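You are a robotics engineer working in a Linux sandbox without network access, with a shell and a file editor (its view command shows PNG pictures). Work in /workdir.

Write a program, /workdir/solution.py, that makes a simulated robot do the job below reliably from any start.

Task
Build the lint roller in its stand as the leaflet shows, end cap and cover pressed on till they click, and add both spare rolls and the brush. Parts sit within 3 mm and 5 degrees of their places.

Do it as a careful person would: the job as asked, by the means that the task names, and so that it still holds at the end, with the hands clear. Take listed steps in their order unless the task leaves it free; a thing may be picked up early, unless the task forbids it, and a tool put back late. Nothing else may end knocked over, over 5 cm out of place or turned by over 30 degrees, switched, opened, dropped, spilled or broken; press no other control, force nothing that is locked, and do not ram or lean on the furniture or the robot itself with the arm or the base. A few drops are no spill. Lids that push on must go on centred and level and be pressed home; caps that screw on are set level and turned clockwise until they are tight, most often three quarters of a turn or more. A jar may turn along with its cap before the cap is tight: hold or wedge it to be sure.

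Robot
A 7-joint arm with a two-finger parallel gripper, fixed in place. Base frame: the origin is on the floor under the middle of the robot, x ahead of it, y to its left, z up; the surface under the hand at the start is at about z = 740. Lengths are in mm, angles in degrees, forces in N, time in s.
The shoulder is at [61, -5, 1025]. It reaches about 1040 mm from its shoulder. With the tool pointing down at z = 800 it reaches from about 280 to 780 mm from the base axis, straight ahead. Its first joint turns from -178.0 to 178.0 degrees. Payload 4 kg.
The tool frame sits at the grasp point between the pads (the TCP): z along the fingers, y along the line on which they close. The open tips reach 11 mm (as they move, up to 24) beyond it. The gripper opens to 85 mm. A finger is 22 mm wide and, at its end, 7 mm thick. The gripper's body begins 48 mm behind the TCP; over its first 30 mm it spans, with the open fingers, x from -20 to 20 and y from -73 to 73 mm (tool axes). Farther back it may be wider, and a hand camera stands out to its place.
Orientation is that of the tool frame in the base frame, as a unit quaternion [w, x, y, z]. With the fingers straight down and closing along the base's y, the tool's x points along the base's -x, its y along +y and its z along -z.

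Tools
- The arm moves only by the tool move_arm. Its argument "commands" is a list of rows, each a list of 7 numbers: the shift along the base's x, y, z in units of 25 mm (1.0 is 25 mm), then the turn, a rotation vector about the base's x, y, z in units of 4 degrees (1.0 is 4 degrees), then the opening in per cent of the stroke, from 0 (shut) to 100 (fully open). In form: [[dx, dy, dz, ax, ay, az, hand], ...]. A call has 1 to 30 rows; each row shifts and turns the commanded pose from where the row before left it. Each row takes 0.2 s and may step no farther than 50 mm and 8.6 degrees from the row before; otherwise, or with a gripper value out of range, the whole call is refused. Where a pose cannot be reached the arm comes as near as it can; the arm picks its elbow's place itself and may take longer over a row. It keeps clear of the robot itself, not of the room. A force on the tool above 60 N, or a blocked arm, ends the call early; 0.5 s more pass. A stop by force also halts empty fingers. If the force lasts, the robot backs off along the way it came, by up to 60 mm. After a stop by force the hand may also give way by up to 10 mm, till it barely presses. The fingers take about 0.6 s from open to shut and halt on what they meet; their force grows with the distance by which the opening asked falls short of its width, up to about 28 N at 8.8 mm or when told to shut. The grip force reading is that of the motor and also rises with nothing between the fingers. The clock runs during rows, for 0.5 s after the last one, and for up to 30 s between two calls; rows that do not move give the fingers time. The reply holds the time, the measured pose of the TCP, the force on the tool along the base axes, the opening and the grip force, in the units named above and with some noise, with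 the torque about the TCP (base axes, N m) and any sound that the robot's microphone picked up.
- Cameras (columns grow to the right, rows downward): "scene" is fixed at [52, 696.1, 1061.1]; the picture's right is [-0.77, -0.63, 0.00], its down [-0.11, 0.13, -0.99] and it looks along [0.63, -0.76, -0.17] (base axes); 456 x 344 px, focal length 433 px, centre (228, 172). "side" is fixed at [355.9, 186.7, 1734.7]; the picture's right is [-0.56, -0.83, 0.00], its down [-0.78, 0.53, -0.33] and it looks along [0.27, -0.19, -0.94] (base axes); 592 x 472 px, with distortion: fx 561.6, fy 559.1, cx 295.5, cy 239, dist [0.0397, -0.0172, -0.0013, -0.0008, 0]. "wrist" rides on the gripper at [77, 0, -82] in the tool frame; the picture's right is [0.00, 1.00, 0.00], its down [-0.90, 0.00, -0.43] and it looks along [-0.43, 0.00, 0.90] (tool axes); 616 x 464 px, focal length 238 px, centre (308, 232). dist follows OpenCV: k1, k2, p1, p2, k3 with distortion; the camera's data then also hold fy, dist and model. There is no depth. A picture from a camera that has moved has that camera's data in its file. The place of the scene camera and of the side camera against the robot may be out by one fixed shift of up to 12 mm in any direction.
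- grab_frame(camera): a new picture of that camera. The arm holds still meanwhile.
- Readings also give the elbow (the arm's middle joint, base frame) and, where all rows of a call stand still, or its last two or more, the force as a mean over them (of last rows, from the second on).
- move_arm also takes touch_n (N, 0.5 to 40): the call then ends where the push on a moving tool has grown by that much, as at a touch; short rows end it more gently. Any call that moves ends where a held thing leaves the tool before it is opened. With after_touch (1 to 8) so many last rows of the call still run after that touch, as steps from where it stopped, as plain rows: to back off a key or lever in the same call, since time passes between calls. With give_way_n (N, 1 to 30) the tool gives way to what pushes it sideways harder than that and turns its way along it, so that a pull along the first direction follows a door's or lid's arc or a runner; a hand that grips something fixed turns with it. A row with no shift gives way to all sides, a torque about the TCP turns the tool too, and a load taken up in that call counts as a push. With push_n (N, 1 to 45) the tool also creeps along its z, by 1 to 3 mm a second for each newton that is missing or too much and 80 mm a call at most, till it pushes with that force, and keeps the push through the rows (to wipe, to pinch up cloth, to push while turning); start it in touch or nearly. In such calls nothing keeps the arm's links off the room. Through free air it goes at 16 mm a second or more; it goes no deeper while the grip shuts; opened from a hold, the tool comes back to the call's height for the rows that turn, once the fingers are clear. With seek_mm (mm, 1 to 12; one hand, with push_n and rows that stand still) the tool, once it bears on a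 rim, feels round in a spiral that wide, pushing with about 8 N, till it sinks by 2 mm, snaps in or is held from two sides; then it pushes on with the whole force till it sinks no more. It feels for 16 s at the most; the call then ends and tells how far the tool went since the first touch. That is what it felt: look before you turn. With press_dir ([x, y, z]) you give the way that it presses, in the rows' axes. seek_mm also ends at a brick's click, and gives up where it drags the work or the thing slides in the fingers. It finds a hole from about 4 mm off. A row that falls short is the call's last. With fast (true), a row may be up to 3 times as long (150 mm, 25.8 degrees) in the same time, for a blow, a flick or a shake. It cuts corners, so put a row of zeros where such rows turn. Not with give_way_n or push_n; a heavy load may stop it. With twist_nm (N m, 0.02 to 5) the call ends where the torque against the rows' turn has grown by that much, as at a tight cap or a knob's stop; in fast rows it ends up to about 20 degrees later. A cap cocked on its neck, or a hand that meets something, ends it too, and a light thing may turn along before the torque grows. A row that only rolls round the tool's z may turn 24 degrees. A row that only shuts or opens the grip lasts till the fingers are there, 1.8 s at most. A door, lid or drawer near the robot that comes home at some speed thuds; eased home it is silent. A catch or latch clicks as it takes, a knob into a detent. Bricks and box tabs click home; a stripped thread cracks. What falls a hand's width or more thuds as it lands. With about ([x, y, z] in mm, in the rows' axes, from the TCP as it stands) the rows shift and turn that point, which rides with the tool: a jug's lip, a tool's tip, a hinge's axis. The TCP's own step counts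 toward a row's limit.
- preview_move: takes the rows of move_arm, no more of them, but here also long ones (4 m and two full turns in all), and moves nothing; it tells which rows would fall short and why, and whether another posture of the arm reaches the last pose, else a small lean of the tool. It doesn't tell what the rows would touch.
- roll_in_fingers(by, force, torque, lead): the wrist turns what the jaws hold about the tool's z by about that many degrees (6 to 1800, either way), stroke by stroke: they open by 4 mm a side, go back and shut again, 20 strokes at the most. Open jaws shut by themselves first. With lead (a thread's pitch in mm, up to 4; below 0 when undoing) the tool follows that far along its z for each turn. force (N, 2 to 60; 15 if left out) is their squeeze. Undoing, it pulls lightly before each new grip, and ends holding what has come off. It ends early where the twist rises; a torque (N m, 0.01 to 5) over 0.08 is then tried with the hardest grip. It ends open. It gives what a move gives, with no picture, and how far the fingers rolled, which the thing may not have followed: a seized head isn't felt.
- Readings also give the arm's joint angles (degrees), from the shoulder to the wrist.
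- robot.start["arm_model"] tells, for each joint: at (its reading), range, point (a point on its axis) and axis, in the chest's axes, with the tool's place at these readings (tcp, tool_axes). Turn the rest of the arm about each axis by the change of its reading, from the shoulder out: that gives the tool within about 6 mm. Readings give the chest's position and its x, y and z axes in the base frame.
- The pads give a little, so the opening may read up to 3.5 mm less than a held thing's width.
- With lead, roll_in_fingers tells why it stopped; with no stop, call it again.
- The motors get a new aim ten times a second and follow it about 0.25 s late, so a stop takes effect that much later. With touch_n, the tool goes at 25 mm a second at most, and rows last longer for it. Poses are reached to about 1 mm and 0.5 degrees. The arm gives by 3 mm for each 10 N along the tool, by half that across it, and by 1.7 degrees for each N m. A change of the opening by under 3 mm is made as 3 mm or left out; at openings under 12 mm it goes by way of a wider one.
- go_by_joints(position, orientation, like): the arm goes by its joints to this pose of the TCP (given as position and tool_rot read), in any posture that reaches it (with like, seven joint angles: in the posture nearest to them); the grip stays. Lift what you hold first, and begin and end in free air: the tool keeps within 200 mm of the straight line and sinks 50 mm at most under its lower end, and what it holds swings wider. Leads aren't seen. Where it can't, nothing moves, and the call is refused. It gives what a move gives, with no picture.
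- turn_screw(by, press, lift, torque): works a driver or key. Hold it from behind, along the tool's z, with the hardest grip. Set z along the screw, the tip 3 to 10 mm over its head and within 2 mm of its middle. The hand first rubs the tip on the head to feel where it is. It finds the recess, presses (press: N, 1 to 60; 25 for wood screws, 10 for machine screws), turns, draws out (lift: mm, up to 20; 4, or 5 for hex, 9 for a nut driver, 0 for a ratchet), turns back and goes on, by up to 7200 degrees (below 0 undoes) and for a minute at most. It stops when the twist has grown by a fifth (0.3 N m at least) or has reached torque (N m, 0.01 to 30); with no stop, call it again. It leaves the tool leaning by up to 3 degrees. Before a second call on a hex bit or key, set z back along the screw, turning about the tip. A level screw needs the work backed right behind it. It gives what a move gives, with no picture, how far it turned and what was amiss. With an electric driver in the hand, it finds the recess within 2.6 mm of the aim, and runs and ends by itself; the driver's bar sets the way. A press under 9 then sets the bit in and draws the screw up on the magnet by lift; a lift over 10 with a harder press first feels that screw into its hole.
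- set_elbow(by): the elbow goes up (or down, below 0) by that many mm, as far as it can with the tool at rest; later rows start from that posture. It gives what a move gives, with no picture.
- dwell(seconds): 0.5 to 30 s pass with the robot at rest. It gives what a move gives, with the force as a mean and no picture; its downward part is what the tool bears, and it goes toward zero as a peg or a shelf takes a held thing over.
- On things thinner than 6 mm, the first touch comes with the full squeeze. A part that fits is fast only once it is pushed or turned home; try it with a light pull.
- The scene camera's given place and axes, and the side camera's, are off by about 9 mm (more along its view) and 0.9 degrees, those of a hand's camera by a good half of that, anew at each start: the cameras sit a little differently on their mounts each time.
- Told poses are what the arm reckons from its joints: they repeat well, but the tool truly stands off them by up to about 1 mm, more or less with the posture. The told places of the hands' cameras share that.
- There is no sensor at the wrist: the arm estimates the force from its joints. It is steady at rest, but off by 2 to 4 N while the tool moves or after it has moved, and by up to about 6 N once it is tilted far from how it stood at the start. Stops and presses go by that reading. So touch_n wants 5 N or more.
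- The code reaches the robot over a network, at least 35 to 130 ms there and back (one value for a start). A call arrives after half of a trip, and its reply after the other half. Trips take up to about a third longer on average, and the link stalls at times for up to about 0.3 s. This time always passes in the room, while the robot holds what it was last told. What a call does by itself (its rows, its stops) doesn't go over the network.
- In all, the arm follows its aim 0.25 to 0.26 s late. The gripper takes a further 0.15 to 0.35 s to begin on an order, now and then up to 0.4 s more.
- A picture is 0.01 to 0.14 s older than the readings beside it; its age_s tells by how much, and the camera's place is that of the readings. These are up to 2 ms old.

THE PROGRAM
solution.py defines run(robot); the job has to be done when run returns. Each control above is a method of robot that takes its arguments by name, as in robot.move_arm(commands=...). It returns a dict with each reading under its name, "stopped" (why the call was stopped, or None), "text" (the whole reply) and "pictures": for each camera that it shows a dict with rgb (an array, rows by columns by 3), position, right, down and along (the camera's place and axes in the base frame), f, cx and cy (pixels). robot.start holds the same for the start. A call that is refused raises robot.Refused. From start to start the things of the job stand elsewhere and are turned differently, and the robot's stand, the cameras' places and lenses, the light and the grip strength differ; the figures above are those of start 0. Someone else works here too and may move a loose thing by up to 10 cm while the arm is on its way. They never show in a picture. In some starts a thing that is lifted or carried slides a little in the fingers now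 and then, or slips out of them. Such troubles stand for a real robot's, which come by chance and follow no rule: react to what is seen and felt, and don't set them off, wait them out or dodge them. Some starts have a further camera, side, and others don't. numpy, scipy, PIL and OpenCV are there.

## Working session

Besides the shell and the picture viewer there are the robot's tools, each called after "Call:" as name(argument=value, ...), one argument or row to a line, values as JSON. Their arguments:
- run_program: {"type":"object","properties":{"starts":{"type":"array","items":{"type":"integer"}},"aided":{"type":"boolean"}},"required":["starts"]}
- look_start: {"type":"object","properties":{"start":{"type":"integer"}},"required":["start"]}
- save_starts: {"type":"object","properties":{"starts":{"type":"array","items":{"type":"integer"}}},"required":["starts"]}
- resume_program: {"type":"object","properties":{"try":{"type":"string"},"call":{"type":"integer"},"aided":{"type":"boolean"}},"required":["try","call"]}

Start 0 reads:
clock: 0.0
position: [424.4, -178.0, 1061.3]
tool_rot: [0.001, 0.0, 1.0, 0.0]
wrist_force: [0.0, 0.0, 0.0]
moment: [0.0, 0.0, 0.0]
opening: 85.1
grip_force: 0.1
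joint angles: [11.6, 16.7, 51.0, 89.5, -13.2, 80.1, -139.6]
elbow: [184.0, 17.9, 1426.0]
chest position: [-0.2, -0.1, 1024.7]
chest axes: [[1.0, 0.0004, 0.0], [-0.0004, 1.0, 0.0], [0.0, 0.0, 1.0]]
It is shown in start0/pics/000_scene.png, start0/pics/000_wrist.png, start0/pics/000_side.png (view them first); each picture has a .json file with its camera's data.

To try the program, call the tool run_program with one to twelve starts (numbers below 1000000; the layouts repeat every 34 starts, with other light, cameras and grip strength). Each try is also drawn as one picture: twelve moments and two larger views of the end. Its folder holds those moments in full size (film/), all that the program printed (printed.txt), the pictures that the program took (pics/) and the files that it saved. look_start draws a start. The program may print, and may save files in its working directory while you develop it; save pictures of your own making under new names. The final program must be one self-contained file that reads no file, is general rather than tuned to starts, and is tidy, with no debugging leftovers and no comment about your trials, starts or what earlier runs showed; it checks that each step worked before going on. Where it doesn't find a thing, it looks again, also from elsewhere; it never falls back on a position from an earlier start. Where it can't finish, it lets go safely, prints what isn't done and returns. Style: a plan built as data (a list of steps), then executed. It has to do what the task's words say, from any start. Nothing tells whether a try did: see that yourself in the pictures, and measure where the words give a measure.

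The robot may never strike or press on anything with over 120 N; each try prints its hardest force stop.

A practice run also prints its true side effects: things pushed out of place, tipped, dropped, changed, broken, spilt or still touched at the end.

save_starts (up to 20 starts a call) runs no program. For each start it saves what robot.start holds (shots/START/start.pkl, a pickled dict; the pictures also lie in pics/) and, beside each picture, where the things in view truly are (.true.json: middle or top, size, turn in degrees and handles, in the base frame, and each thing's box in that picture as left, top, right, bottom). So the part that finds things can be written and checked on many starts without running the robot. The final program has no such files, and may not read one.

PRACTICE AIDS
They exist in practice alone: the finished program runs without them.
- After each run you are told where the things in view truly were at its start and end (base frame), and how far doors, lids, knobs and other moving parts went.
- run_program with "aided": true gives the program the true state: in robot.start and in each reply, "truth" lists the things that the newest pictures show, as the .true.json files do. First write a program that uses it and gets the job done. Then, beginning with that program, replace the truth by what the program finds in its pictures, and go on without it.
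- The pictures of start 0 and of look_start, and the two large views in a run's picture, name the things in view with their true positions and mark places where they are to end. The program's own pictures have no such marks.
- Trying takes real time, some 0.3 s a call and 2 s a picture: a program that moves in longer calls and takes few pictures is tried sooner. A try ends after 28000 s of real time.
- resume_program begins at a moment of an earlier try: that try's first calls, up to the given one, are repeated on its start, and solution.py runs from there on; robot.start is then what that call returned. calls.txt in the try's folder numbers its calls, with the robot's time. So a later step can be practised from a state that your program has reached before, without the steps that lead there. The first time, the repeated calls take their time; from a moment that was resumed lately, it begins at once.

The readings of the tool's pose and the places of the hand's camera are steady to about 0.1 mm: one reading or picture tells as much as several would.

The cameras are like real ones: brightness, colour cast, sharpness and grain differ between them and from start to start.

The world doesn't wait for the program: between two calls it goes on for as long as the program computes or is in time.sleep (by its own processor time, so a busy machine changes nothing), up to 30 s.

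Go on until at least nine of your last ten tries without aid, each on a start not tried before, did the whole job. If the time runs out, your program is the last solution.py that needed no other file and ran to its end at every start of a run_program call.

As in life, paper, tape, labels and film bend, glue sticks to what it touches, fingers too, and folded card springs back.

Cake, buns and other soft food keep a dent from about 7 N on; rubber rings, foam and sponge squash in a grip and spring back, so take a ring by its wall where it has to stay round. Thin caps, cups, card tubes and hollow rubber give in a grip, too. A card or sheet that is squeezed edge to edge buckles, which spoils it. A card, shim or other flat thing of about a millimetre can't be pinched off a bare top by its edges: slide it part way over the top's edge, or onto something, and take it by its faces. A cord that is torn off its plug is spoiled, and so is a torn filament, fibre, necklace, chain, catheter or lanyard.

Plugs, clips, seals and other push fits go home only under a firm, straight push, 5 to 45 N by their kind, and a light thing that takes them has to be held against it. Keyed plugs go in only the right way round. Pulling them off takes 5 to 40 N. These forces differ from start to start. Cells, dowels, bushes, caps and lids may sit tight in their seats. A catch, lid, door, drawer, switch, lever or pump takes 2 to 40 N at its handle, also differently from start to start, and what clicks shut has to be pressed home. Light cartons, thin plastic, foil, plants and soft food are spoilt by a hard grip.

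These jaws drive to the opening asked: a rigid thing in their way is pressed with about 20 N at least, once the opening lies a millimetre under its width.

```bash
cd /workdir; ls -laR . | head -50; cat start0/pics/*.json
```

```text
.:
total 16
drwxr-xr-x  4 agent agent 4096 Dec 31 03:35 .
drwxr-xr-x 22 root  root  4096 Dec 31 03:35 ..
drwxr-xr-x  2 agent agent 4096 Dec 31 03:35 pics
drwxr-xr-x  3 agent agent 4096 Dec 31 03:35 start0

./pics:
total 8
drwxr-xr-x 2 agent agent 4096 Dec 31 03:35 .
drwxr-xr-x 4 agent agent 4096 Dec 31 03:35 ..

./start0:
total 12
drwxr-xr-x 3 agent agent 4096 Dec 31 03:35 .
drwxr-xr-x 4 agent agent 4096 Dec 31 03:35 ..
drwxr-xr-x 2 agent agent 4096 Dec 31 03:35 pics

./start0/pics:
total 1060
drwxr-xr-x 2 agent agent   4096 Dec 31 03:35 .
drwxr-xr-x 3 agent agent   4096 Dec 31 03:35 ..
-rw-r--r-- 1 agent agent    194 Jan  1  1970 000_scene.json
-rw-r--r-- 1 agent agent 215114 Jan  1  1970 000_scene.png
-rw-r--r-- 1 agent agent    275 Jan  1  1970 000_side.json
-rw-r--r-- 1 agent agent 411793 Jan  1  1970 000_side.png
-rw-r--r-- 1 agent agent    194 Jan  1  1970 000_wrist.json
-rw-r--r-- 1 agent agent 430255 Jan  1  1970 000_wrist.png
{"position": [52.0, 696.1, 1061.1], "right": [-0.7728, -0.6346, 0.0], "down": [-0.1084, 0.132, -0.9853], "along": [0.6253, -0.7615, -0.1708], "f": 432.9, "cx": 228.0, "cy": 172.0, "age_s": 0.09}{"position": [355.9, 186.7, 1734.7], "right": [-0.565, -0.8251, 0.0], "down": [-0.7783, 0.533, -0.3319], "along": [0.2738, -0.1875, -0.9433], "f": 561.6, "cx": 295.5, "cy": 239.0, "fy": 559.1, "dist": [0.0397, -0.0172, -0.0013, -0.0008, 0], "model": "radial", "age_s": 0.096}{"position": [348.4, -179.4, 1142.3], "right": [-0.0005, 1.0, 0.0009], "down": [0.9022, 0.0001, 0.4313], "along": [0.4313, 0.0011, -0.9022], "f": 237.5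, "cx": 308.0, "cy": 232.0, "age_s": 0.121}
```

View /workdir/start0/pics/000_scene.png

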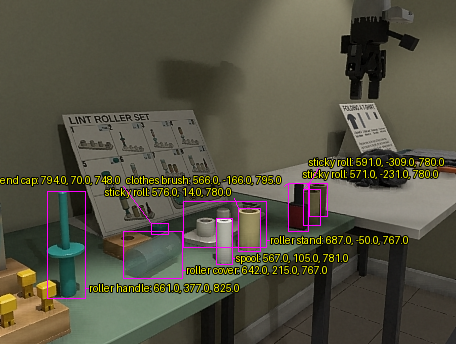

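View /workdir/start0/pics/000_wrist.png

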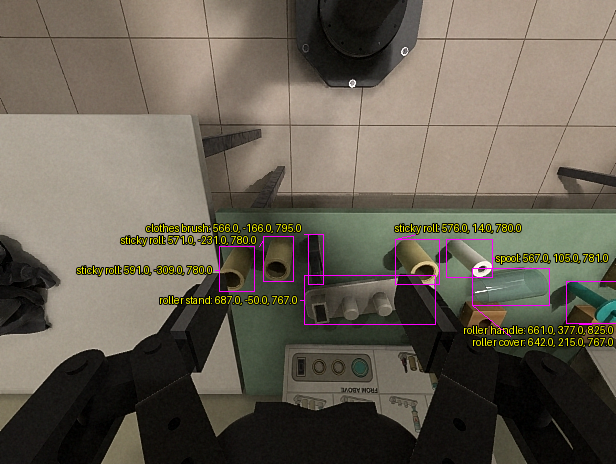

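View /workdir/start0/pics/000_side.png

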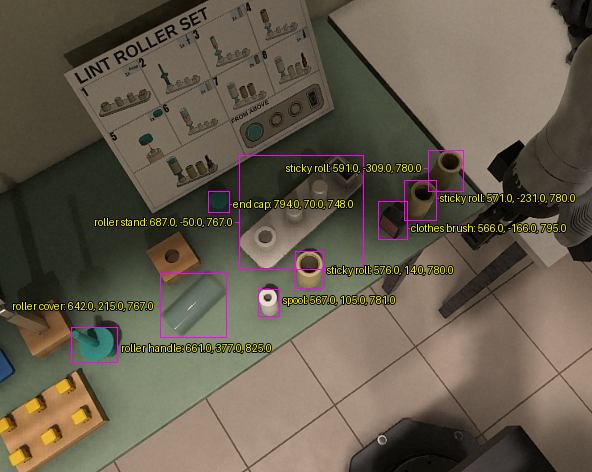

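Call:
save_starts(
  starts=[0,1,2,3,4,5,6,7,8,9,10,11,12,13,14,15,16,17,18,19],
)

```text
shots/0: start.pkl, pics/000_scene.true.json, pics/000_wrist.true.json, pics/000_side.true.json
shots/1: start.pkl, pics/000_scene.true.json, pics/000_wrist.true.json, pics/000_side.true.json
shots/2: start.pkl, pics/000_scene.true.json, pics/000_wrist.true.json, pics/000_side.true.json
shots/3: start.pkl, pics/000_scene.true.json, pics/000_wrist.true.json, pics/000_side.true.json
shots/4: start.pkl, pics/000_scene.true.json, pics/000_wrist.true.json, pics/000_side.true.json
shots/5: start.pkl, pics/000_scene.true.json, pics/000_wrist.true.json, pics/000_side.true.json
shots/6: start.pkl, pics/000_scene.true.json, pics/000_wrist.true.json, pics/000_side.true.json
shots/7: start.pkl, pics/000_scene.true.json, pics/000_wrist.true.json, pics/000_side.true.json
shots/8: start.pkl, pics/000_scene.true.json, pics/000_wrist.true.json, pics/000_side.true.json
shots/9: start.pkl, pics/000_scene.true.json, pics/000_wrist.true.json, pics/000_side.true.json
shots/10: start.pkl, pics/000_scene.true.json, pics/000_wrist.true.json, pics/000_side.true.json
shots/11: start.pkl, pics/000_scene.true.json, pics/000_wrist.true.json, pics/000_side.true.json
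shots/12: start.pkl, pics/000_scene.true.json, pics/000_wrist.true.json, pics/000_side.true.json
shots/13: start.pkl, pics/000_scene.true.json, pics/000_wrist.true.json, pics/000_side.true.json
shots/14: start.pkl, pics/000_scene.true.json, pics/000_wrist.true.json, pics/000_side.true.json
shots/15: start.pkl, pics/000_scene.true.json, pics/000_wrist.true.json, pics/000_side.true.json
shots/16: start.pkl, pics/000_scene.true.json, pics/000_wrist.true.json, pics/000_side.true.json
shots/17: start.pkl, pics/000_scene.true.json, pics/000_wrist.true.json, pics/000_side.true.json
shots/18: start.pkl, pics/000_scene.true.json, pics/000_wrist.true.json, pics/000_side.true.json
shots/19: start.pkl, pics/000_scene.true.json, pics/000_wrist.true.json, pics/000_side.true.json
```

```bash
cd /workdir; nproc; free -g; python3 -c "import cv2,scipy,numpy,PIL,sys;print(sys.version,cv2.__version__,scipy.__version__,numpy.__version__)"; pip list 2>/dev/null; which gcc g++ cc
```

```text
2
               total        used        free      shared  buff/cache   available
Mem:               3           0           3           0           0           3
Swap:              0           0           0
3.13.15 (main, Aug  5 2026, 12:25:43) [GCC 15.3.0] 4.12.0 1.16.1 2.3.5which: no gcc in (/usr/local/sbin:/usr/local/bin:/usr/sbin:/usr/bin:/sbin:/bin)
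which: no g++ in (/usr/local/sbin:/usr/local/bin:/usr/sbin:/usr/bin:/sbin:/bin)
which: no cc in (/usr/local/sbin:/usr/local/bin:/usr/sbin:/usr/bin:/sbin:/bin)
```

Call:
save_starts(
  starts=[20,21,22,23,24,25,26,27,28,29,30,31,32,33,34,35,36,37,38,39],
)

```text
shots/20: start.pkl, pics/000_scene.true.json, pics/000_wrist.true.json, pics/000_side.true.json
shots/21: start.pkl, pics/000_scene.true.json, pics/000_wrist.true.json, pics/000_side.true.json
shots/22: start.pkl, pics/000_scene.true.json, pics/000_wrist.true.json, pics/000_side.true.json
shots/23: start.pkl, pics/000_scene.true.json, pics/000_wrist.true.json, pics/000_side.true.json
shots/24: start.pkl, pics/000_scene.true.json, pics/000_wrist.true.json, pics/000_side.true.json
shots/25: start.pkl, pics/000_scene.true.json, pics/000_wrist.true.json, pics/000_side.true.json
shots/26: start.pkl, pics/000_scene.true.json, pics/000_wrist.true.json, pics/000_side.true.json
shots/27: start.pkl, pics/000_scene.true.json, pics/000_wrist.true.json, pics/000_side.true.json
shots/28: start.pkl, pics/000_scene.true.json, pics/000_wrist.true.json, pics/000_side.true.json
shots/29: start.pkl, pics/000_scene.true.json, pics/000_wrist.true.json, pics/000_side.true.json
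shots/30: start.pkl, pics/000_scene.true.json, pics/000_wrist.true.json, pics/000_side.true.json
shots/31: start.pkl, pics/000_scene.true.json, pics/000_wrist.true.json, pics/000_side.true.json
shots/32: start.pkl, pics/000_scene.true.json, pics/000_wrist.true.json, pics/000_side.true.json
shots/33: start.pkl, pics/000_scene.true.json, pics/000_wrist.true.json, pics/000_side.true.json
shots/34: start.pkl, pics/000_scene.true.json, pics/000_wrist.true.json, pics/000_side.true.json
shots/35: start.pkl, pics/000_scene.true.json, pics/000_wrist.true.json, pics/000_side.true.json
shots/36: start.pkl, pics/000_scene.true.json, pics/000_wrist.true.json, pics/000_side.true.json
shots/37: start.pkl, pics/000_scene.true.json, pics/000_wrist.true.json, pics/000_side.true.json
shots/38: start.pkl, pics/000_scene.true.json, pics/000_wrist.true.json, pics/000_side.true.json
shots/39: start.pkl, pics/000_scene.true.json, pics/000_wrist.true.json, pics/000_side.true.json
```

```bash
cd /workdir; ls -R shots/0; cat shots/0/pics/000_side.true.json; echo; python3 -c "
import pickle
d=pickle.load(open('shots/0/start.pkl','rb'))
for k,v in d.items():
    if k=='pictures':
        for c,p in v.items(): print(c,{a:(b if a!='rgb' else b.shape) for a,b in p.items()})
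    else: print(k,':',v)
"
```

```text
shots/0:
pics
start.pkl

shots/0/pics:
000_scene.json
000_scene.png
000_scene.true.json
000_side.json
000_side.png
000_side.true.json
000_wrist.json
000_wrist.png
000_wrist.true.json
{"time_s": 0.0, "things": [{"name": "roller stand", "centre": [687.0, -50.0, 767.0], "size": [270.0, 84.0, 54.0], "yaw": -80.0, "tilt": 0, "foot_top_z": [740.0, 794.0], "box": [239, 155, 363, 269]}, {"name": "roller handle", "centre": [661.0, 377.0, 825.0], "size": [56.0, 56.0, 170.0], "yaw": -159.0, "tilt": 0, "foot_top_z": [740.0, 910.0], "box": [71, 327, 117, 362]}, {"name": "spool", "centre": [567.0, 105.0, 781.0], "size": [30.0, 30.0, 82.0], "yaw": 145.0, "tilt": 0, "foot_top_z": [740.0, 822.0], "box": [258, 289, 279, 316]}, {"name": "sticky roll", "centre": [571.0, -231.0, 780.0], "size": [46.0, 46.0, 80.0], "yaw": -100.0, "tilt": 0, "foot_top_z": [740.0, 820.0], "box": [404, 180, 436, 220]}, {"name": "sticky roll", "centre": [591.0, -309.0, 780.0], "size": [46.0, 46.0, 80.0], "yaw": 3.0, "tilt": 0, "foot_top_z": [740.0, 820.0], "box": [428, 150, 463, 191]}, {"name": "sticky roll", "centre": [576.0, 14.0, 780.0], "size": [46.0, 46.0, 80.0], "yaw": -81.0, "tilt": 0, "foot_top_z": [740.0, 820.0], "box": [295, 251, 323, 288]}, {"name": "clothes brush", "centre": [566.0, -166.0, 795.0], "size": [20.0, 44.0, 110.0], "yaw": 100.0, "tilt": 0, "foot_top_z": [740.0, 850.0], "box": [378, 201, 407, 239]}, {"name": "end cap", "centre": [794.0, 70.0, 748.0], "size": [38.0, 38.0, 16.0], "yaw": -30.0, "tilt": 0, "foot_top_z": [740.0, 756.0], "box": [208, 191, 229, 212]}, {"name": "roller cover", "centre": [642.0, 215.0, 767.0], "size": [55.0, 55.0, 106.0], "yaw": 102.0, "tilt": 90, "foot_top_z": [740.0, 795.0], "box": [160, 273, 226, 337]}]}
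stopped : None
text : clock: 0.0
position: [424.4, -178.0, 1061.3]
tool_rot: [0.001, 0.0, 1.0, 0.0]
wrist_force: [0.0, 0.0, 0.0]
moment: [0.0, 0.0, 0.0]
opening: 85.1
grip_force: 0.1
joint angles: [11.6, 16.7, 51.0, 89.5, -13.2, 80.1, -139.6]
elbow: [184.0, 17.9, 1426.0]
chest position: [-0.2, -0.1, 1024.7]
chest axes: [[1.0, 0.0004, 0.0], [-0.0004, 1.0, 0.0], [0.0, 0.0, 1.0]]
clock : 0.0
position : [424.4, -178.0, 1061.3]
tool_rot : [0.001, 0.0, 1.0, 0.0]
wrist_force : [0.0, 0.0, 0.0]
moment : [0.0, 0.0, 0.0]
opening : 85.1
grip_force : 0.1
joint angles : [11.6, 16.7, 51.0, 89.5, -13.2, 80.1, -139.6]
elbow : [184.0, 17.9, 1426.0]
chest position : [-0.2, -0.1, 1024.7]
chest axes : [[1.0, 0.0004, 0.0], [-0.0004, 1.0, 0.0], [0.0, 0.0, 1.0]]
scene {'position': array([  52. ,  696.1, 1061.1]), 'right': array([-0.7728, -0.6346,  0.    ]), 'down': array([-0.1084,  0.132 , -0.9853]), 'along': array([ 0.6253, -0.7615, -0.1708]), 'f': 432.9, 'cx': 228.0, 'cy': 172.0, 'age_s': 0.09, 'rgb': (344, 456, 3)}
wrist {'position': array([ 348.4, -179.4, 1142.3]), 'right': array([-5.e-04,  1.e+00,  9.e-04]), 'down': array([9.022e-01, 1.000e-04, 4.313e-01]), 'along': array([ 0.4313,  0.0011, -0.9022]), 'f': 237.5, 'cx': 308.0, 'cy': 232.0, 'age_s': 0.121, 'rgb': (464, 616, 3)}
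side {'position': array([ 355.9,  186.7, 1734.7]), 'right': array([-0.565 , -0.8251,  0.    ]), 'down': array([-0.7783,  0.533 , -0.3319]), 'along': array([ 0.2738, -0.1875, -0.9433]), 'f': 561.6, 'cx': 295.5, 'cy': 239.0, 'fy': 559.1, 'dist': array([ 0.0397, -0.0172, -0.0013, -0.0008,  0.    ]), 'model': 'radial', 'age_s': 0.096, 'rgb': (472, 592, 3)}
arm_model : {'at': [11.57, 16.67, 50.97, 89.49, -13.15, 80.07, -139.57], 'range': [[-175.0, 175.0], [-126.0, 126.0], [-175.0, 175.0], [2.0, 145.0], [-175.0, 175.0], [-117.0, 117.0], [-175.0, 175.0]], 'point': [[60.0, 0.0, -128.4], [61.1, -5.3, 0.0], [121.5, 0.6, 201.5], [184.4, 17.6, 401.7], [344.4, -110.8, 364.4], [423.9, -178.4, 346.2], [424.3, -178.2, 178.7]], 'axis': [[0.0, 0.0, 1.0], [-0.2006, 0.9797, 0.0], [-0.281, -0.0575, -0.958], [0.6028, 0.7662, -0.2228], [-0.7493, 0.6395, 0.172], [0.6494, 0.7605, 0.0014], [-0.0012, -0.0007, 1.0]], 'slides': [False, False, False, False, False, False, False], 'tcp': [424.4, -178.1, 36.7], 'tool_axes': [[-1.0, 0.0012, -0.0012], [0.0012, 1.0, 0.0007], [0.0012, 0.0007, -1.0]]}
```

```bash
cd /workdir; cat > summ.py <<'E'
import pickle,json,glob,numpy as np
for s in range(40):
    d=pickle.load(open(f'shots/{s}/start.pkl','rb'))
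    th={}
    for f in glob.glob(f'shots/{s}/pics/*.true.json'):
        for t in json.load(open(f))['things']:
            th[(t['name'],tuple(t['centre']))]=t
    print(s,d['position'],d['tool_rot'],d['chest position'],[(c,p['rgb'].shape[:2],p['f'],'dist' in p) for c,p in d['pictures'].items()])
    print('    ',d['joint angles'], np.round(d['pictures']['scene']['position']))
    for k,t in sorted(th.items()):
        print('      ',t['name'],t['centre'],t['size'],t['yaw'],t['tilt'])
E
python3 summ.py > summ.txt; head -150 summ.txt
```

```text
0 [424.4, -178.0, 1061.3] [0.001, 0.0, 1.0, 0.0] [-0.2, -0.1, 1024.7] [('scene', (344, 456), 432.9, False), ('wrist', (464, 616), 237.5, False), ('side', (472, 592), 561.6, True)]
     [11.6, 16.7, 51.0, 89.5, -13.2, 80.1, -139.6] [  52.  696. 1061.]
       clothes brush [566.0, -166.0, 795.0] [20.0, 44.0, 110.0] 100.0 0
       end cap [794.0, 70.0, 748.0] [38.0, 38.0, 16.0] -30.0 0
       roller cover [642.0, 215.0, 767.0] [55.0, 55.0, 106.0] 102.0 90
       roller handle [661.0, 377.0, 825.0] [56.0, 56.0, 170.0] -159.0 0
       roller stand [687.0, -50.0, 767.0] [270.0, 84.0, 54.0] -80.0 0
       spool [567.0, 105.0, 781.0] [30.0, 30.0, 82.0] 145.0 0
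       sticky roll [571.0, -231.0, 780.0] [46.0, 46.0, 80.0] -100.0 0
       sticky roll [576.0, 14.0, 780.0] [46.0, 46.0, 80.0] -81.0 0
       sticky roll [591.0, -309.0, 780.0] [46.0, 46.0, 80.0] 3.0 0
1 [535.6, -92.1, 1010.5] [0.0, 0.0, 1.0, 0.0] [-0.1, 0.0, 1024.8] [('scene', (344, 456), 472.6, False), ('wrist', (464, 616), 237.5, False), ('side', (472, 592), 540.0, True)]
     [14.4, 28.8, 41.4, 81.1, -19.0, 77.2, -152.3] [   8.  952. 1361.]
       clothes brush [619.0, -283.0, 795.0] [20.0, 44.0, 110.0] -165.0 0
       end cap [748.0, 285.0, 748.0] [38.0, 38.0, 16.0] 10.0 0
       handle block [690.0, 200.0, 755.0] [70.0, 70.0, 30.0] -90.0 0
       leaflet [881.0, -9.0, 873.0] [420.0, 193.0, 265.0] -92.0 0
       roller cover [576.0, 329.0, 767.0] [55.0, 55.0, 106.0] 29.0 90
       roller handle [693.0, 89.0, 825.0] [56.0, 56.0, 170.0] -161.0 0
       roller stand [586.0, -28.0, 767.0] [270.0, 84.0, 54.0] -87.0 0
       spool [548.0, 171.0, 781.0] [30.0, 30.0, 82.0] -19.0 0
       sticky roll [537.0, -308.0, 780.0] [46.0, 46.0, 80.0] -126.0 0
       sticky roll [687.0, -56.0, 780.0] [46.0, 46.0, 80.0] 11.0 0
       sticky roll [727.0, -203.0, 780.0] [46.0, 46.0, 80.0] 162.0 0
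2 [350.5, 297.6, 1029.9] [0.0, 0.0, 1.0, 0.0] [-0.1, 0.1, 1024.6] [('scene', (344, 456), 467.2, False), ('wrist', (464, 616), 237.5, False), ('side', (472, 592), 541.0, True)]
     [43.1, 15.9, -3.2, 90.7, 0.9, 73.4, 133.6] [ 263. -684. 1141.]
       clothes brush [501.0, -203.0, 795.0] [20.0, 44.0, 110.0] -71.0 0
       end cap [741.0, 60.0, 748.0] [38.0, 38.0, 16.0] 26.0 0
       peg block [555.0, 505.0, 758.0] [144.0, 96.0, 36.0] -90.0 0
       roller cover [751.0, 313.0, 767.0] [55.0, 55.0, 106.0] -138.0 90
       roller handle [545.0, 102.0, 825.0] [56.0, 56.0, 170.0] 9.0 0
       roller stand [645.0, -13.0, 767.0] [270.0, 84.0, 54.0] -88.0 0
       sock peg [527.0, 453.0, 779.0] [20.0, 18.0, 66.0] -90.0 0
       sock peg [527.0, 505.0, 779.0] [20.0, 18.0, 66.0] -90.0 0
       sock peg [527.0, 557.0, 779.0] [20.0, 18.0, 66.0] -90.0 0
       sock peg [583.0, 453.0, 779.0] [20.0, 18.0, 66.0] -90.0 0
       sock peg [583.0, 505.0, 779.0] [20.0, 18.0, 66.0] -90.0 0
       sock peg [583.0, 557.0, 779.0] [20.0, 18.0, 66.0] -90.0 0
       spool [549.0, 180.0, 781.0] [30.0, 30.0, 82.0] -173.0 0
       sticky roll [532.0, -96.0, 780.0] [46.0, 46.0, 80.0] 54.0 0
       sticky roll [542.0, 5.0, 780.0] [46.0, 46.0, 80.0] -29.0 0
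       sticky roll [664.0, -231.0, 780.0] [46.0, 46.0, 80.0] 58.0 0
3 [460.0, -275.0, 998.3] [0.0, 0.0, 1.0, 0.0] [-0.1, 0.2, 1025.0] [('scene', (344, 456), 472.6, False), ('wrist', (464, 616), 237.5, False), ('side', (472, 592), 630.0, True)]
     [-21.1, 26.7, 21.4, 82.0, -9.8, 73.2, -136.8] [ 327.  650. 1123.]
       clothes brush [601.0, -238.0, 795.0] [20.0, 44.0, 110.0] -53.0 0
       end cap [626.0, -12.0, 748.0] [38.0, 38.0, 16.0] 81.0 0
       roller cover [738.0, 201.0, 767.0] [55.0, 55.0, 106.0] 162.0 90
       roller handle [651.0, 92.0, 825.0] [56.0, 56.0, 170.0] 57.0 0
       roller stand [708.0, -211.0, 767.0] [270.0, 84.0, 54.0] -99.0 0
       spool [565.0, 31.0, 781.0] [30.0, 30.0, 82.0] 109.0 0
       sticky roll [530.0, -126.0, 780.0] [46.0, 46.0, 80.0] -169.0 0
       sticky roll [600.0, -150.0, 780.0] [46.0, 46.0, 80.0] 169.0 0
       sticky roll [636.0, -398.0, 780.0] [46.0, 46.0, 80.0] -7.0 0
4 [423.6, -178.4, 1067.9] [0.0, 0.0, 1.0, 0.001] [-0.1, -0.1, 1024.8] [('scene', (344, 456), 472.6, False), ('wrist', (464, 616), 237.5, False), ('side', (472, 592), 535.7, True)]
     [10.9, 16.3, 50.2, 88.6, -12.7, 81.1, -139.9] [  76. -628. 1058.]
       clothes brush [677.0, -264.0, 795.0] [20.0, 44.0, 110.0] -104.0 0
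       end cap [569.0, -260.0, 748.0] [38.0, 38.0, 16.0] -118.0 0
       roller cover [555.0, 208.0, 767.0] [55.0, 55.0, 106.0] 0.0 90
       roller handle [533.0, -126.0, 825.0] [56.0, 56.0, 170.0] -155.0 0
       roller stand [650.0, -60.0, 767.0] [270.0, 84.0, 54.0] -90.0 0
       spool [600.0, 134.0, 781.0] [30.0, 30.0, 82.0] -105.0 0
       sticky roll [553.0, -342.0, 780.0] [46.0, 46.0, 80.0] 9.0 0
       sticky roll [746.0, -150.0, 780.0] [46.0, 46.0, 80.0] 101.0 0
       sticky roll [752.0, -84.0, 780.0] [46.0, 46.0, 80.0] 87.0 0
5 [466.3, -278.8, 1009.6] [0.0, -0.001, 1.0, 0.0] [-0.1, -0.2, 1024.8] [('scene', (344, 456), 472.6, False), ('wrist', (464, 616), 237.5, False), ('side', (472, 592), 422.9, True)]
     [-18.3, 27.7, 26.5, 79.1, -12.3, 76.0, -134.9] [-170.  934. 1108.]
       clothes brush [585.0, -38.0, 795.0] [20.0, 44.0, 110.0] -57.0 0
       end cap [704.0, 212.0, 748.0] [38.0, 38.0, 16.0] -2.0 0
       roller cover [626.0, 129.0, 767.0] [55.0, 55.0, 106.0] 158.0 90
       roller handle [856.0, 306.0, 825.0] [56.0, 56.0, 170.0] 102.0 0
       roller stand [758.0, -36.0, 767.0] [270.0, 84.0, 54.0] -91.0 0
       spool [667.0, 348.0, 781.0] [30.0, 30.0, 82.0] -180.0 0
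       sticky roll [632.0, -125.0, 780.0] [46.0, 46.0, 80.0] -74.0 0
       sticky roll [813.0, -254.0, 780.0] [46.0, 46.0, 80.0] 52.0 0
       sticky roll [848.0, -48.0, 780.0] [46.0, 46.0, 80.0] 8.0 0
6 [456.0, -59.3, 1043.7] [0.0, 0.0, 1.0, 0.0] [-0.1, -0.2, 1025.0] [('scene', (344, 456), 434.8, False), ('wrist', (464, 616), 237.5, False), ('side', (472, 592), 538.4, True)]
     [119.1, -47.1, 78.7, 93.3, 46.3, 96.0, 140.8] [   6.  627. 1066.]
       clothes brush [558.0, -178.0, 795.0] [20.0, 44.0, 110.0] 58.0 0
       end cap [699.0, 61.0, 748.0] [38.0, 38.0, 16.0] 101.0 0
       roller cover [654.0, 341.0, 767.0] [55.0, 55.0, 106.0] 49.0 90
       roller handle [589.0, 74.0, 825.0] [56.0, 56.0, 170.0] -150.0 0
       roller stand [629.0, -51.0, 767.0] [270.0, 84.0, 54.0] 172.0 0
       spool [553.0, 265.0, 781.0] [30.0, 30.0, 82.0] 134.0 0
       sticky roll [524.0, -285.0, 780.0] [46.0, 46.0, 80.0] 129.0 0
       sticky roll [605.0, -251.0, 780.0] [46.0, 46.0, 80.0] -122.0 0
       sticky roll [739.0, -181.0, 780.0] [46.0, 46.0, 80.0] -176.0 0
7 [462.9, 33.8, 1050.1] [0.0, 0.0, 1.0, 0.0] [-0.2, 0.0, 1024.9] [('scene', (344, 456), 472.6, False), ('wrist', (464, 616), 237.5, False), ('side', (472, 592), 456.8, True)]
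     [131.4, -40.6, 86.0, 91.7, 40.5, 91.3, 134.4] [ 356. -709. 1156.]
       clothes brush [604.0, -258.0, 795.0] [20.0, 44.0, 110.0] -65.0 0
       end cap [551.0, 120.0, 748.0] [38.0, 38.0, 16.0] -52.0 0
       handle block [690.0, 250.0, 755.0] [70.0, 70.0, 30.0] -90.0 0
       roller cover [674.0, 358.0, 767.0] [55.0, 55.0, 106.0] -10.0 90
       roller handle [513.0, 38.0, 825.0] [56.0, 56.0, 170.0] -20.0 0
       roller stand [650.0, 40.0, 767.0] [270.0, 84.0, 54.0] -90.0 0
       spool [607.0, 273.0, 781.0] [30.0, 30.0, 82.0] -60.0 0
       sticky roll [546.0, -49.0, 780.0] [46.0, 46.0, 80.0] 37.0 0
       sticky roll [731.0, -148.0, 780.0] [46.0, 46.0, 80.0] -153.0 0
       sticky roll [850.0, -159.0, 780.0] [46.0, 46.0, 80.0] 100.0 0
8 [45.2, 374.3, 1090.2] [0.0, -0.001, 1.0, 0.002] [-0.1, 0.1, 1024.9] [('scene', (344, 456), 418.5, False), ('wrist', (464, 616), 237.5, False), ('side', (472, 592), 490.1, True)]
     [91.1, 8.5, -1.1, 89.0, 0.2, 82.3, 87.8] [ 541. -442. 1191.]
       clothes brush [577.0, 401.0, 795.0] [20.0, 44.0, 110.0] 4.0 0
       end cap [471.0, 510.0, 748.0] [38.0, 38.0, 16.0] -84.0 0
       roller cover [377.0, 714.0, 767.0] [55.0, 55.0, 106.0] -76.0 90
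       roller handle [234.0, 587.0, 825.0] [56.0, 56.0, 170.0] 94.0 0
       roller stand [460.0, 370.0, 767.0] [270.0, 84.0, 54.0] -43.0 0
       sock peg [-21.0, 696.0, 779.0] [20.0, 18.0, 66.0] -45.0 0
       sock peg [16.0, 659.0, 779.0] [20.0, 18.0, 66.0] -45.0 0
       sock peg [52.0, 622.0, 779.0] [20.0, 18.0, 66.0] -45.0 0
       sock peg [55.0, 699.0, 779.0] [20.0, 18.0, 66.0] -45.0 0
       sock peg [92.0, 662.0, 779.0] [20.0, 18.0, 66.0] -45.0 0
       spool [279.0, 337.0, 781.0] [30.0, 30.0, 82.0] -29.0 0
       sticky roll [409.0, 276.0, 780.0] [46.0, 46.0, 80.0] 22.0 0
       sticky roll [621.0, 202.0, 780.0] [46.0, 46.0, 80.0] 52.0 0
       sticky roll [694.0, 235.0, 780.0] [46.0, 46.0, 80.0] -159.0 0
9 [551.3, 24.5, 989.4] [0.001, -0.001, 1.0, 0.0] [0.0, 0.1, 1024.8] [('scene', (344, 456), 431.2, False), ('wrist', (464, 616), 237.5, False), ('side', (472, 592), 424.2, True)]
     [-32.7, 45.5, -71.7, 79.6, 42.8, 84.5, 143.1] [  71.  646. 1221.]
       clothes brush [544.0, -84.0, 795.0] [20.0, 44.0, 110.0] 56.0 0
       end cap [752.0, 133.0, 748.0] [38.0, 38.0, 16.0] 93.0 0
       handle block [690.0, 250.0, 755.0] [70.0, 70.0, 30.0] -90.0 0
       leaflet [892.0, 40.0, 873.0] [420.0, 193.0, 265.0] -91.0 0
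       roller cover [595.0, 330.0, 767.0] [55.0, 55.0, 106.0] 90.0 90
       roller handle [714.0, 358.0, 825.0] [56.0, 56.0, 170.0] 11.0 0
       roller stand [650.0, 40.0, 767.0] [270.0, 84.0, 54.0] -90.0 0
       spool [547.0, 79.0, 781.0] [30.0, 30.0, 82.0] -20.0 0
       sticky roll [557.0, 0.0, 780.0] [46.0, 46.0, 80.0] 50.0 0
       sticky roll [568.0, -168.0, 780.0] [46.0, 46.0, 80.0] -80.0 0
       sticky roll [681.0, -253.0, 780.0] [46.0, 46.0, 80.0] -92.0 0
10 [454.5, -297.6, 1039.3] [-0.001, -0.001, 1.0, 0.0] [-0.0, 0.0, 1024.7] [('scene', (344, 456), 472.6, False), ('wrist', (464, 616), 237.5, False), ('side', (472, 592), 528.5, True)]
     [-22.9, 26.7, 23.6, 74.5, -10.5, 81.0, -134.0] [ 221.  677. 1191.]
       clothes brush [580.0, -123.0, 795.0] [20.0, 44.0, 110.0] 132.0 0
       end cap [541.0, 42.0, 748.0] [38.0, 38.0, 16.0] 8.0 0
       roller cover [708.0, 277.0, 767.0] [55.0, 55.0, 106.0] -179.0 90
       roller handle [598.0, 252.0, 825.0] [56.0, 56.0, 170.0] 101.0 0
       roller stand [697.0, -103.0, 767.0] [270.0, 84.0, 54.0] -87.0 0
       spool [796.0, 59.0, 781.0] [30.0, 30.0, 82.0] -35.0 0
       sticky roll [566.0, -57.0, 780.0] [46.0, 46.0, 80.0] -103.0 0
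       sticky roll [577.0, -330.0, 780.0] [46.0, 46.0, 80.0] 154.0 0
       sticky roll [796.0, -102.0, 780.0] [46.0, 46.0, 80.0] -136.0 0
11 [527.9, 140.1, 997.4] [0.001, 0.0, 1.0, 0.001] [0.0, 0.1, 1024.8] [('scene', (344, 456), 472.6, False), ('wrist', (464, 616), 237.5, False), ('side', (472, 592), 630.0, True)]
     [-10.4, 33.9, -46.4, 79.7, 24.5, 76.6, 143.2] [ -73. -921. 1418.]
       airer post [700.0, 445.0, 847.0] [18.0, 18.0, 202.0] -90.0 0
       clothes brush [710.0, -199.0, 795.0] [20.0, 44.0, 110.0] -118.0 0
       end cap [536.0, 201.0, 748.0] [38.0, 38.0, 16.0] 56.0 0
       handle block [690.0, 200.0, 755.0] [70.0, 70.0, 30.0] -90.0 0
       leaflet [861.0, -8.0, 873.0] [420.0, 193.0, 265.0] -89.0 0
       post block [700.0, 445.0, 760.0] [70.0, 70.0, 40.0] -90.0 0
       roller cover [632.0, 315.0, 767.0] [55.0, 55.0, 106.0] -27.0 90
       roller handle [533.0, -107.0, 825.0] [56.0, 56.0, 170.0] 38.0 0
       roller stand [663.0, 8.0, 767.0] [270.0, 84.0, 54.0] -98.0 0
       sock peg [527.0, 453.0, 779.0] [20.0, 18.0, 66.0] -90.0 0
```

```bash
cd /workdir; cat > summ2.py <<'E'
import pickle,json,glob,numpy as np
main=['clothes brush','end cap','roller cover','roller handle','roller stand','spool','sticky roll']
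others={}
for s in range(40):
    d=pickle.load(open(f'shots/{s}/start.pkl','rb'))
    th={}
    for f in glob.glob(f'shots/{s}/pics/*.true.json'):
        for t in json.load(open(f))['things']:
            th[(t['name'],tuple(t['centre']))]=t
    line=f"{s:2d} tcp{np.round(d['position']).astype(int).tolist()} cams{len(d['pictures'])} "
    for k,t in sorted(th.items()):
        if t['name'] in main:
            line+=f" {t['name'].split()[-1][:3]}({t['centre'][0]:.0f},{t['centre'][1]:.0f}"+(f",{t['yaw']:.0f}" if t['name'] in('roller stand','roller cover','clothes brush') else '')+(f",z{t['foot_top_z'][0]}" if t['foot_top_z'][0]!=740 else '')+")"
        else: others.setdefault((t['name'],tuple(t['size'])),set()).add(s)
    print(line)
for k,v in others.items(): print(k,sorted(v))
E
python3 summ2.py
python3 - <<'E'
from PIL import Image
import glob
for cam,sz in (('side',(444,354)),('wrist',(462,348)),('scene',(456,344))):
  for k in range(3):
    W=Image.new('RGB',(sz[0]*4,sz[1]*3))
    for i in range(12):
        s=k*12+i
        try: im=Image.open(f'/workdir/shots/{s}/pics/000_{cam}.png').resize(sz)
        except: continue
        W.paste(im,((i%4)*sz[0],(i//4)*sz[1]))
    W.save(f'/workdir/m_{cam}{k}.png')
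E
```

```text
 0 tcp[424, -178, 1061] cams3  bru(566,-166,100) cap(794,70) cov(642,215,102) han(661,377) sta(687,-50,-80) spo(567,105) rol(571,-231) rol(576,14) rol(591,-309)
 1 tcp[536, -92, 1010] cams3  bru(619,-283,-165) cap(748,285) cov(576,329,29) han(693,89) sta(586,-28,-87) spo(548,171) rol(537,-308) rol(687,-56) rol(727,-203)
 2 tcp[350, 298, 1030] cams3  bru(501,-203,-71) cap(741,60) cov(751,313,-138) han(545,102) sta(645,-13,-88) spo(549,180) rol(532,-96) rol(542,5) rol(664,-231)
 3 tcp[460, -275, 998] cams3  bru(601,-238,-53) cap(626,-12) cov(738,201,162) han(651,92) sta(708,-211,-99) spo(565,31) rol(530,-126) rol(600,-150) rol(636,-398)
 4 tcp[424, -178, 1068] cams3  bru(677,-264,-104) cap(569,-260) cov(555,208,0) han(533,-126) sta(650,-60,-90) spo(600,134) rol(553,-342) rol(746,-150) rol(752,-84)
 5 tcp[466, -279, 1010] cams3  bru(585,-38,-57) cap(704,212) cov(626,129,158) han(856,306) sta(758,-36,-91) spo(667,348) rol(632,-125) rol(813,-254) rol(848,-48)
 6 tcp[456, -59, 1044] cams3  bru(558,-178,58) cap(699,61) cov(654,341,49) han(589,74) sta(629,-51,172) spo(553,265) rol(524,-285) rol(605,-251) rol(739,-181)
 7 tcp[463, 34, 1050] cams3  bru(604,-258,-65) cap(551,120) cov(674,358,-10) han(513,38) sta(650,40,-90) spo(607,273) rol(546,-49) rol(731,-148) rol(850,-159)
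 8 tcp[45, 374, 1090] cams3  bru(577,401,4) cap(471,510) cov(377,714,-76) han(234,587) sta(460,370,-43) spo(279,337) rol(409,276) rol(621,202) rol(694,235)
 9 tcp[551, 24, 989] cams3  bru(544,-84,56) cap(752,133) cov(595,330,90) han(714,358) sta(650,40,-90) spo(547,79) rol(557,0) rol(568,-168) rol(681,-253)
10 tcp[454, -298, 1039] cams3  bru(580,-123,132) cap(541,42) cov(708,277,-179) han(598,252) sta(697,-103,-87) spo(796,59) rol(566,-57) rol(577,-330) rol(796,-102)
11 tcp[528, 140, 997] cams3  bru(710,-199,-118) cap(536,201) cov(632,315,-27) han(533,-107) sta(663,8,-98) spo(519,-19) rol(541,-250) rol(679,-282) rol(829,-288)
12 tcp[488, -26, 1046] cams3  bru(538,-48,75) cap(481,89) cov(586,164,72) han(746,135) sta(630,-157,-88) spo(739,-165) rol(518,-318) rol(561,-426) rol(675,-356)
13 tcp[437, 143, 1090] cams3  bru(602,74,-86) cap(644,-8) cov(781,212,140) han(722,85) sta(765,-127,-85) spo(640,140) rol(616,-106) rol(639,-231) rol(694,-324)
14 tcp[359, 287, 1088] cams3  bru(745,55,-99) cap(464,288) cov(534,297,95) han(606,609) sta(678,253,-113) spo(504,442) rol(514,172) rol(529,67) rol(622,9)
15 tcp[456, 59, 1046] cams3  bru(718,-31,11) cap(532,20) cov(737,119,61) han(525,292) sta(639,6,89) spo(622,198) rol(501,-186) rol(533,-54) rol(735,-236)
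16 tcp[420, 224, 1077] cams3  bru(429,172,-122) cap(494,417) cov(510,87,-103) han(592,510) sta(600,140,-90) spo(513,297) rol(513,-125) rol(687,9) rol(800,-142)
17 tcp[417, 193, 1062] cams3  bru(498,-385,-128) cap(745,-143) cov(536,105,-117) han(626,238) sta(625,-108,-88) spo(541,-56) rol(518,-204) rol(600,-350) rol(730,-321)
18 tcp[457, 51, 1039] cams3  bru(309,551,161) cap(411,422) cov(402,837,6) han(246,625) sta(512,517,120) spo(373,369) rol(515,289) rol(672,288) rol(687,390)
19 tcp[491, 46, 1058] cams3  bru(733,-306,85) cap(571,148) cov(653,271,24) han(787,239) sta(627,-56,-84) spo(512,-41) rol(524,-285) rol(657,-251) rol(727,-168)
20 tcp[492, 12, 1058] cams3  bru(467,-289,106) cap(468,92) cov(521,240,-77) han(684,207) sta(614,-58,-91) spo(516,19) rol(506,-59) rol(630,-301) rol(744,-325)
21 tcp[473, -260, 984] cams3  bru(508,-249,20) cap(442,-72) cov(693,263,67) han(498,21) sta(600,-73,-86) spo(595,217) rol(488,-154) rol(697,-187) rol(756,-333)
22 tcp[380, 257, 996] cams3  bru(648,227,43) cap(783,73) cov(603,357,-171) han(767,389) sta(700,40,-90) spo(594,-33) rol(540,-128) rol(662,-207) rol(752,-233)
23 tcp[359, -233, 1017] cams3  bru(499,-147,-14) cap(532,237) cov(562,90,-54) han(641,236) sta(621,-53,-177) spo(681,72) rol(584,-152) rol(592,-279) rol(670,-338)
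24 tcp[460, 0, 1082] cams3  bru(533,96,-100) cap(505,-197) cov(752,226,45) han(519,214) sta(624,-122,-91) spo(531,-60) rol(527,-325) rol(691,-320) rol(733,-105)
25 tcp[480, -144, 1027] cams3  bru(686,127,-125) cap(460,85) cov(541,358,11) han(585,111) sta(640,-178,-79) spo(455,168) rol(459,-49) rol(521,-229) rol(554,17)
26 tcp[543, 14, 985] cams3  bru(687,-210,-51) cap(642,398) cov(734,148,135) han(529,204) sta(617,24,178) spo(512,104) rol(563,-102) rol(653,-83) rol(845,-246)
27 tcp[413, 229, 1094] cams3  bru(521,-85,39) cap(506,3) cov(496,127,46) han(656,287) sta(633,-79,-95) spo(586,324) rol(427,-226) rol(470,-308) rol(497,-211)
28 tcp[538, 91, 1000] cams3  bru(824,-37,-79) cap(654,4) cov(632,-109,-88) han(635,110) sta(735,-46,-90) spo(681,240) rol(622,-214) rol(638,-318) rol(752,-270)
29 tcp[449, 129, 1001] cams3  bru(556,-22,95) cap(564,388) cov(720,367,-130) han(578,209) sta(672,7,-91) spo(769,45) rol(555,-122) rol(577,107) rol(690,-207)
30 tcp[446, -310, 1039] cams3  bru(733,-78,-15) cap(549,-99) cov(673,323,-1) han(552,222) sta(649,-11,-87) spo(554,70) rol(548,-263) rol(631,-309) rol(636,-225)
31 tcp[483, -16, 1037] cams3  bru(735,-78,-140) cap(543,-329) cov(524,160,-78) han(576,282) sta(640,-44,-86) spo(693,235) rol(516,35) rol(613,-253) rol(736,19)
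32 tcp[455, 69, 1028] cams3  bru(661,-155,-149) cap(612,171) cov(613,280,71) han(847,341) sta(776,-52,106) spo(660,-1) rol(602,-271) rol(649,-69) rol(694,-241)
33 tcp[538, 79, 1017] cams3  bru(604,-2,-60) cap(584,-159) cov(582,301,-85) han(585,175) sta(696,-104,-91) spo(793,245) rol(515,80) rol(558,-75) rol(782,48)
34 tcp[457, 52, 1024] cams3  bru(566,-166,100) cap(794,70) cov(642,215,102) han(661,377) sta(687,-50,-80) spo(567,105) rol(571,-231) rol(576,14) rol(591,-309)
35 tcp[452, 88, 1037] cams3  bru(619,-283,-165) cap(747,285) cov(576,330,29) han(693,89) sta(586,-28,-87) spo(548,171) rol(537,-308) rol(687,-56) rol(727,-203)
36 tcp[503, -12, 994] cams3  bru(501,-203,-71) cap(741,60) cov(751,313,-138) han(545,102) sta(645,-13,-88) spo(549,180) rol(532,-96) rol(542,5) rol(664,-231)
37 tcp[339, -302, 1039] cams3  bru(600,-238,-53) cap(626,-13) cov(738,201,162) han(651,92) sta(708,-211,-99) spo(565,31) rol(530,-126) rol(600,-150) rol(635,-398)
38 tcp[452, 86, 1053] cams3  bru(677,-264,-104) cap(569,-260) cov(555,208,0) han(533,-126) sta(650,-60,-90) spo(600,134) rol(553,-342) rol(746,-150) rol(752,-84)
39 tcp[509, -192, 1026] cams3  bru(585,-38,-57) cap(704,212) cov(626,129,158) han(856,306) sta(758,-36,-91) spo(667,348) rol(632,-125) rol(813,-254) rol(848,-48)
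('handle block', (70.0, 70.0, 30.0)) [1, 7, 9, 11, 12, 15, 16, 19, 20, 22, 24, 26, 27, 28, 29, 31, 33, 34, 35, 36, 38]
('leaflet', (420.0, 193.0, 265.0)) [1, 9, 11, 20, 21, 25, 26, 36]
('peg block', (144.0, 96.0, 36.0)) [2, 17, 22, 27]
('sock peg', (20.0, 18.0, 66.0)) [2, 8, 11, 12, 13, 17, 22, 27, 28, 29, 33, 35, 38]
('airer post', (18.0, 18.0, 202.0)) [11, 12, 17, 27, 28, 33]
('post block', (70.0, 70.0, 40.0)) [11]
```

View /workdir/m_side0.png

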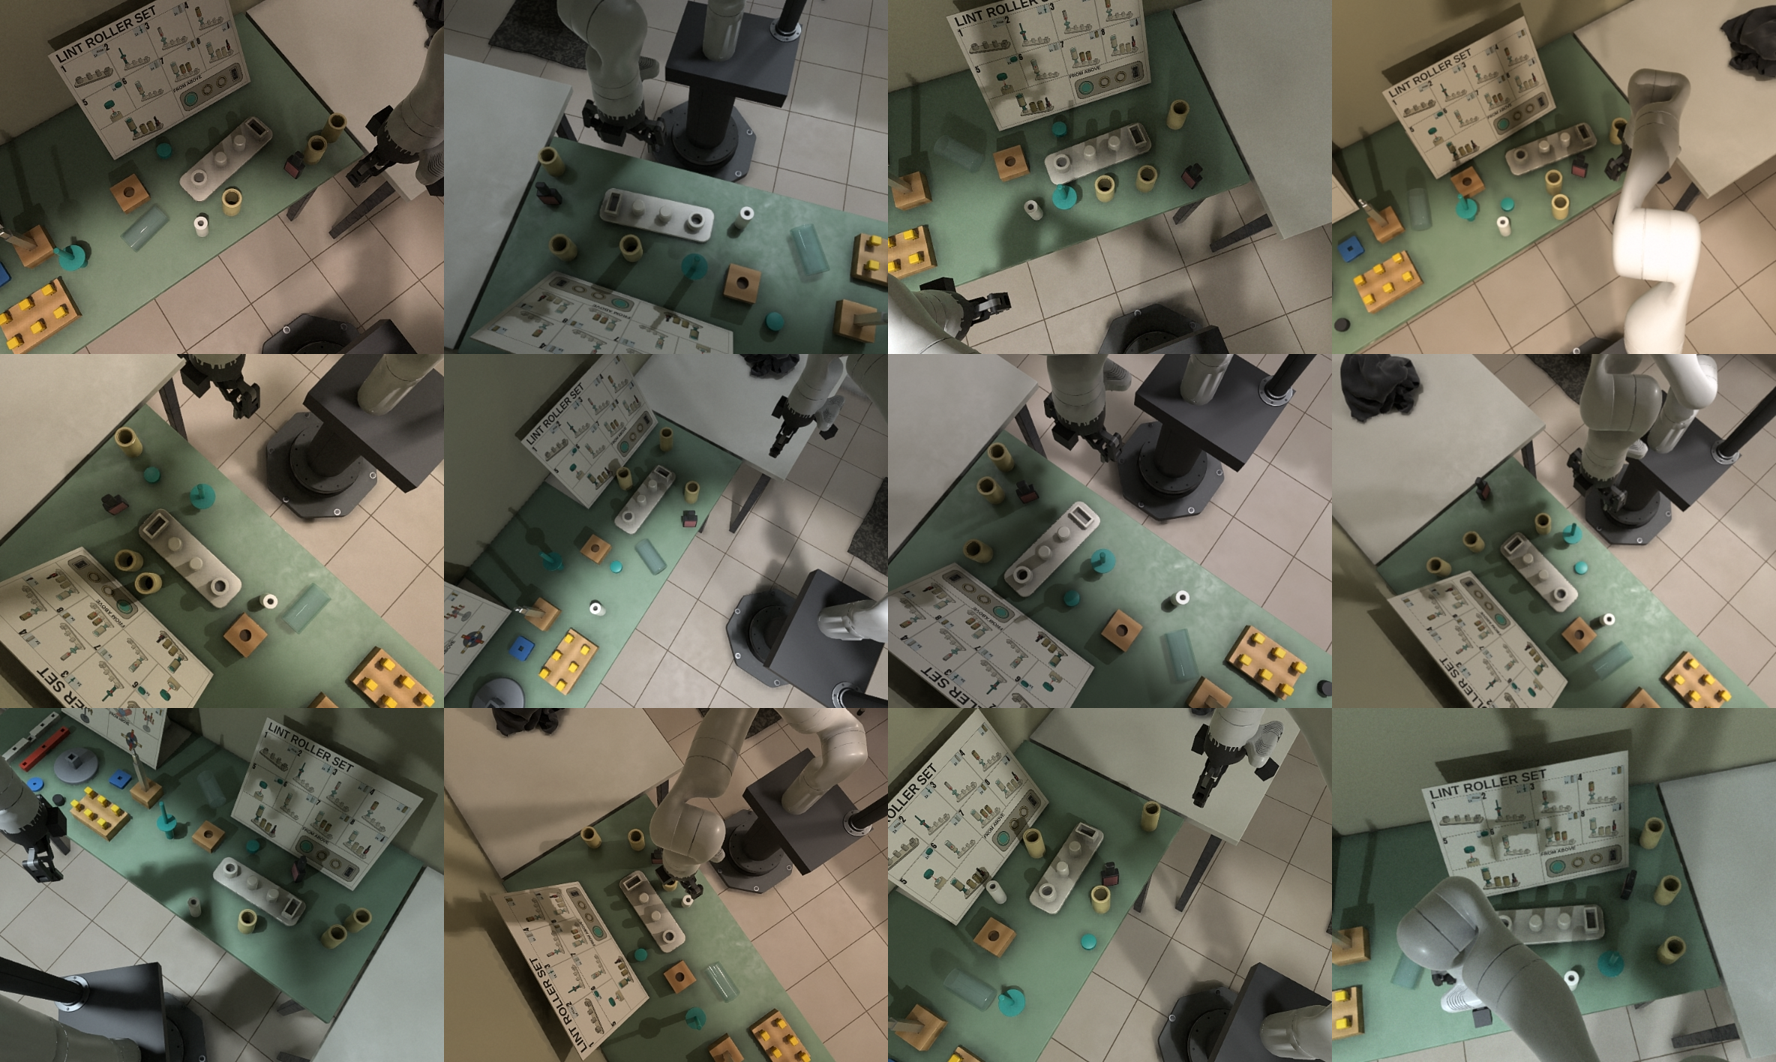

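```bash
mkdir -p /workdir/dev; cd /workdir; cat > dev/base.py <<'E'
import numpy as np, cv2, pickle
from scipy.spatial.transform import Rotation as Rot

def quat_R(q):
    return Rot.from_quat([q[1],q[2],q[3],q[0]]).as_matrix()
def Rz(a): return Rot.from_euler('z',a,degrees=True).as_matrix()
def Ry(a): return Rot.from_euler('y',a,degrees=True).as_matrix()
def Rx(a): return Rot.from_euler('x',a,degrees=True).as_matrix()
DOWN=np.diag([-1.,1,-1])
class Arm:
    def __init__(s,robot):
        s.r=robot; s.upd(robot.start); s.p=s.mp.copy(); s.R=s.mR.copy(); s.hand=100.; s.log=[]
    def upd(s,r):
        s.last=r; s.mp=np.array(r['position'],float); s.mR=quat_R(r['tool_rot'])
    def rows(s,p,R,hand,step=40,ang=7):
        d=np.array(p,float)-s.p; rv=np.degrees(Rot.from_matrix(R@s.R.T).as_rotvec())
        n=max(1,int(np.ceil(max(np.linalg.norm(d)/step,np.linalg.norm(rv)/ang))))
        return [[*(d/n/25),*(rv/n/4),hand]]*n
    def go(s,p,R=None,hand=None,step=40,ang=7,**kw):
        R=s.R if R is None else R; hand=s.hand if hand is None else hand
        rows=s.rows(p,R,hand,step,ang)
        rows=[[float(v) for v in r] for r in rows]
        for i in range(0,len(rows),30):
            r=s.r.move_arm(commands=rows[i:i+30],**kw); s.upd(r)
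            if r['stopped']: break
        s.hand=hand
        if r['stopped']: s.p=s.mp.copy(); s.R=s.mR.copy()
        else: s.p=np.array(p,float); s.R=R
        print('go',np.round(p,1),'->',r['position'],'rot err %.2f'%np.degrees(Rot.from_matrix(s.mR@R.T).magnitude()),'F',r['wrist_force'],'op',r['opening'],r['stopped'],list(r.get('pictures',{}).keys()))
        return r
    def snap(s,name,cam='wrist'):
        r=s.r.grab_frame(camera=cam)
        pickle.dump(r,open(f'{name}.pkl','wb'))
        return r
E
cat dev/base.py > solution.py; cat >> solution.py <<'E'
def run(robot):
    a=Arm(robot)
    print(robot.start['truth'])
    R=Ry(-28)@DOWN
    r=a.go([700,-9,1060],R)
    print(r['text']); print(r.keys())
    for i,(p) in enumerate([[800,-9,1000],[850,-110,1020],[850,100,1020],[815,-110,950],[815,100,950],[770,-110,900],[775,70,960]]):
        a.go(p,R)
        r=a.snap(f'leaf{i}')
    print(r['text']); print(r.keys())
    a.go([700,-9,1060],R)
E
```

```text
(no output)
```

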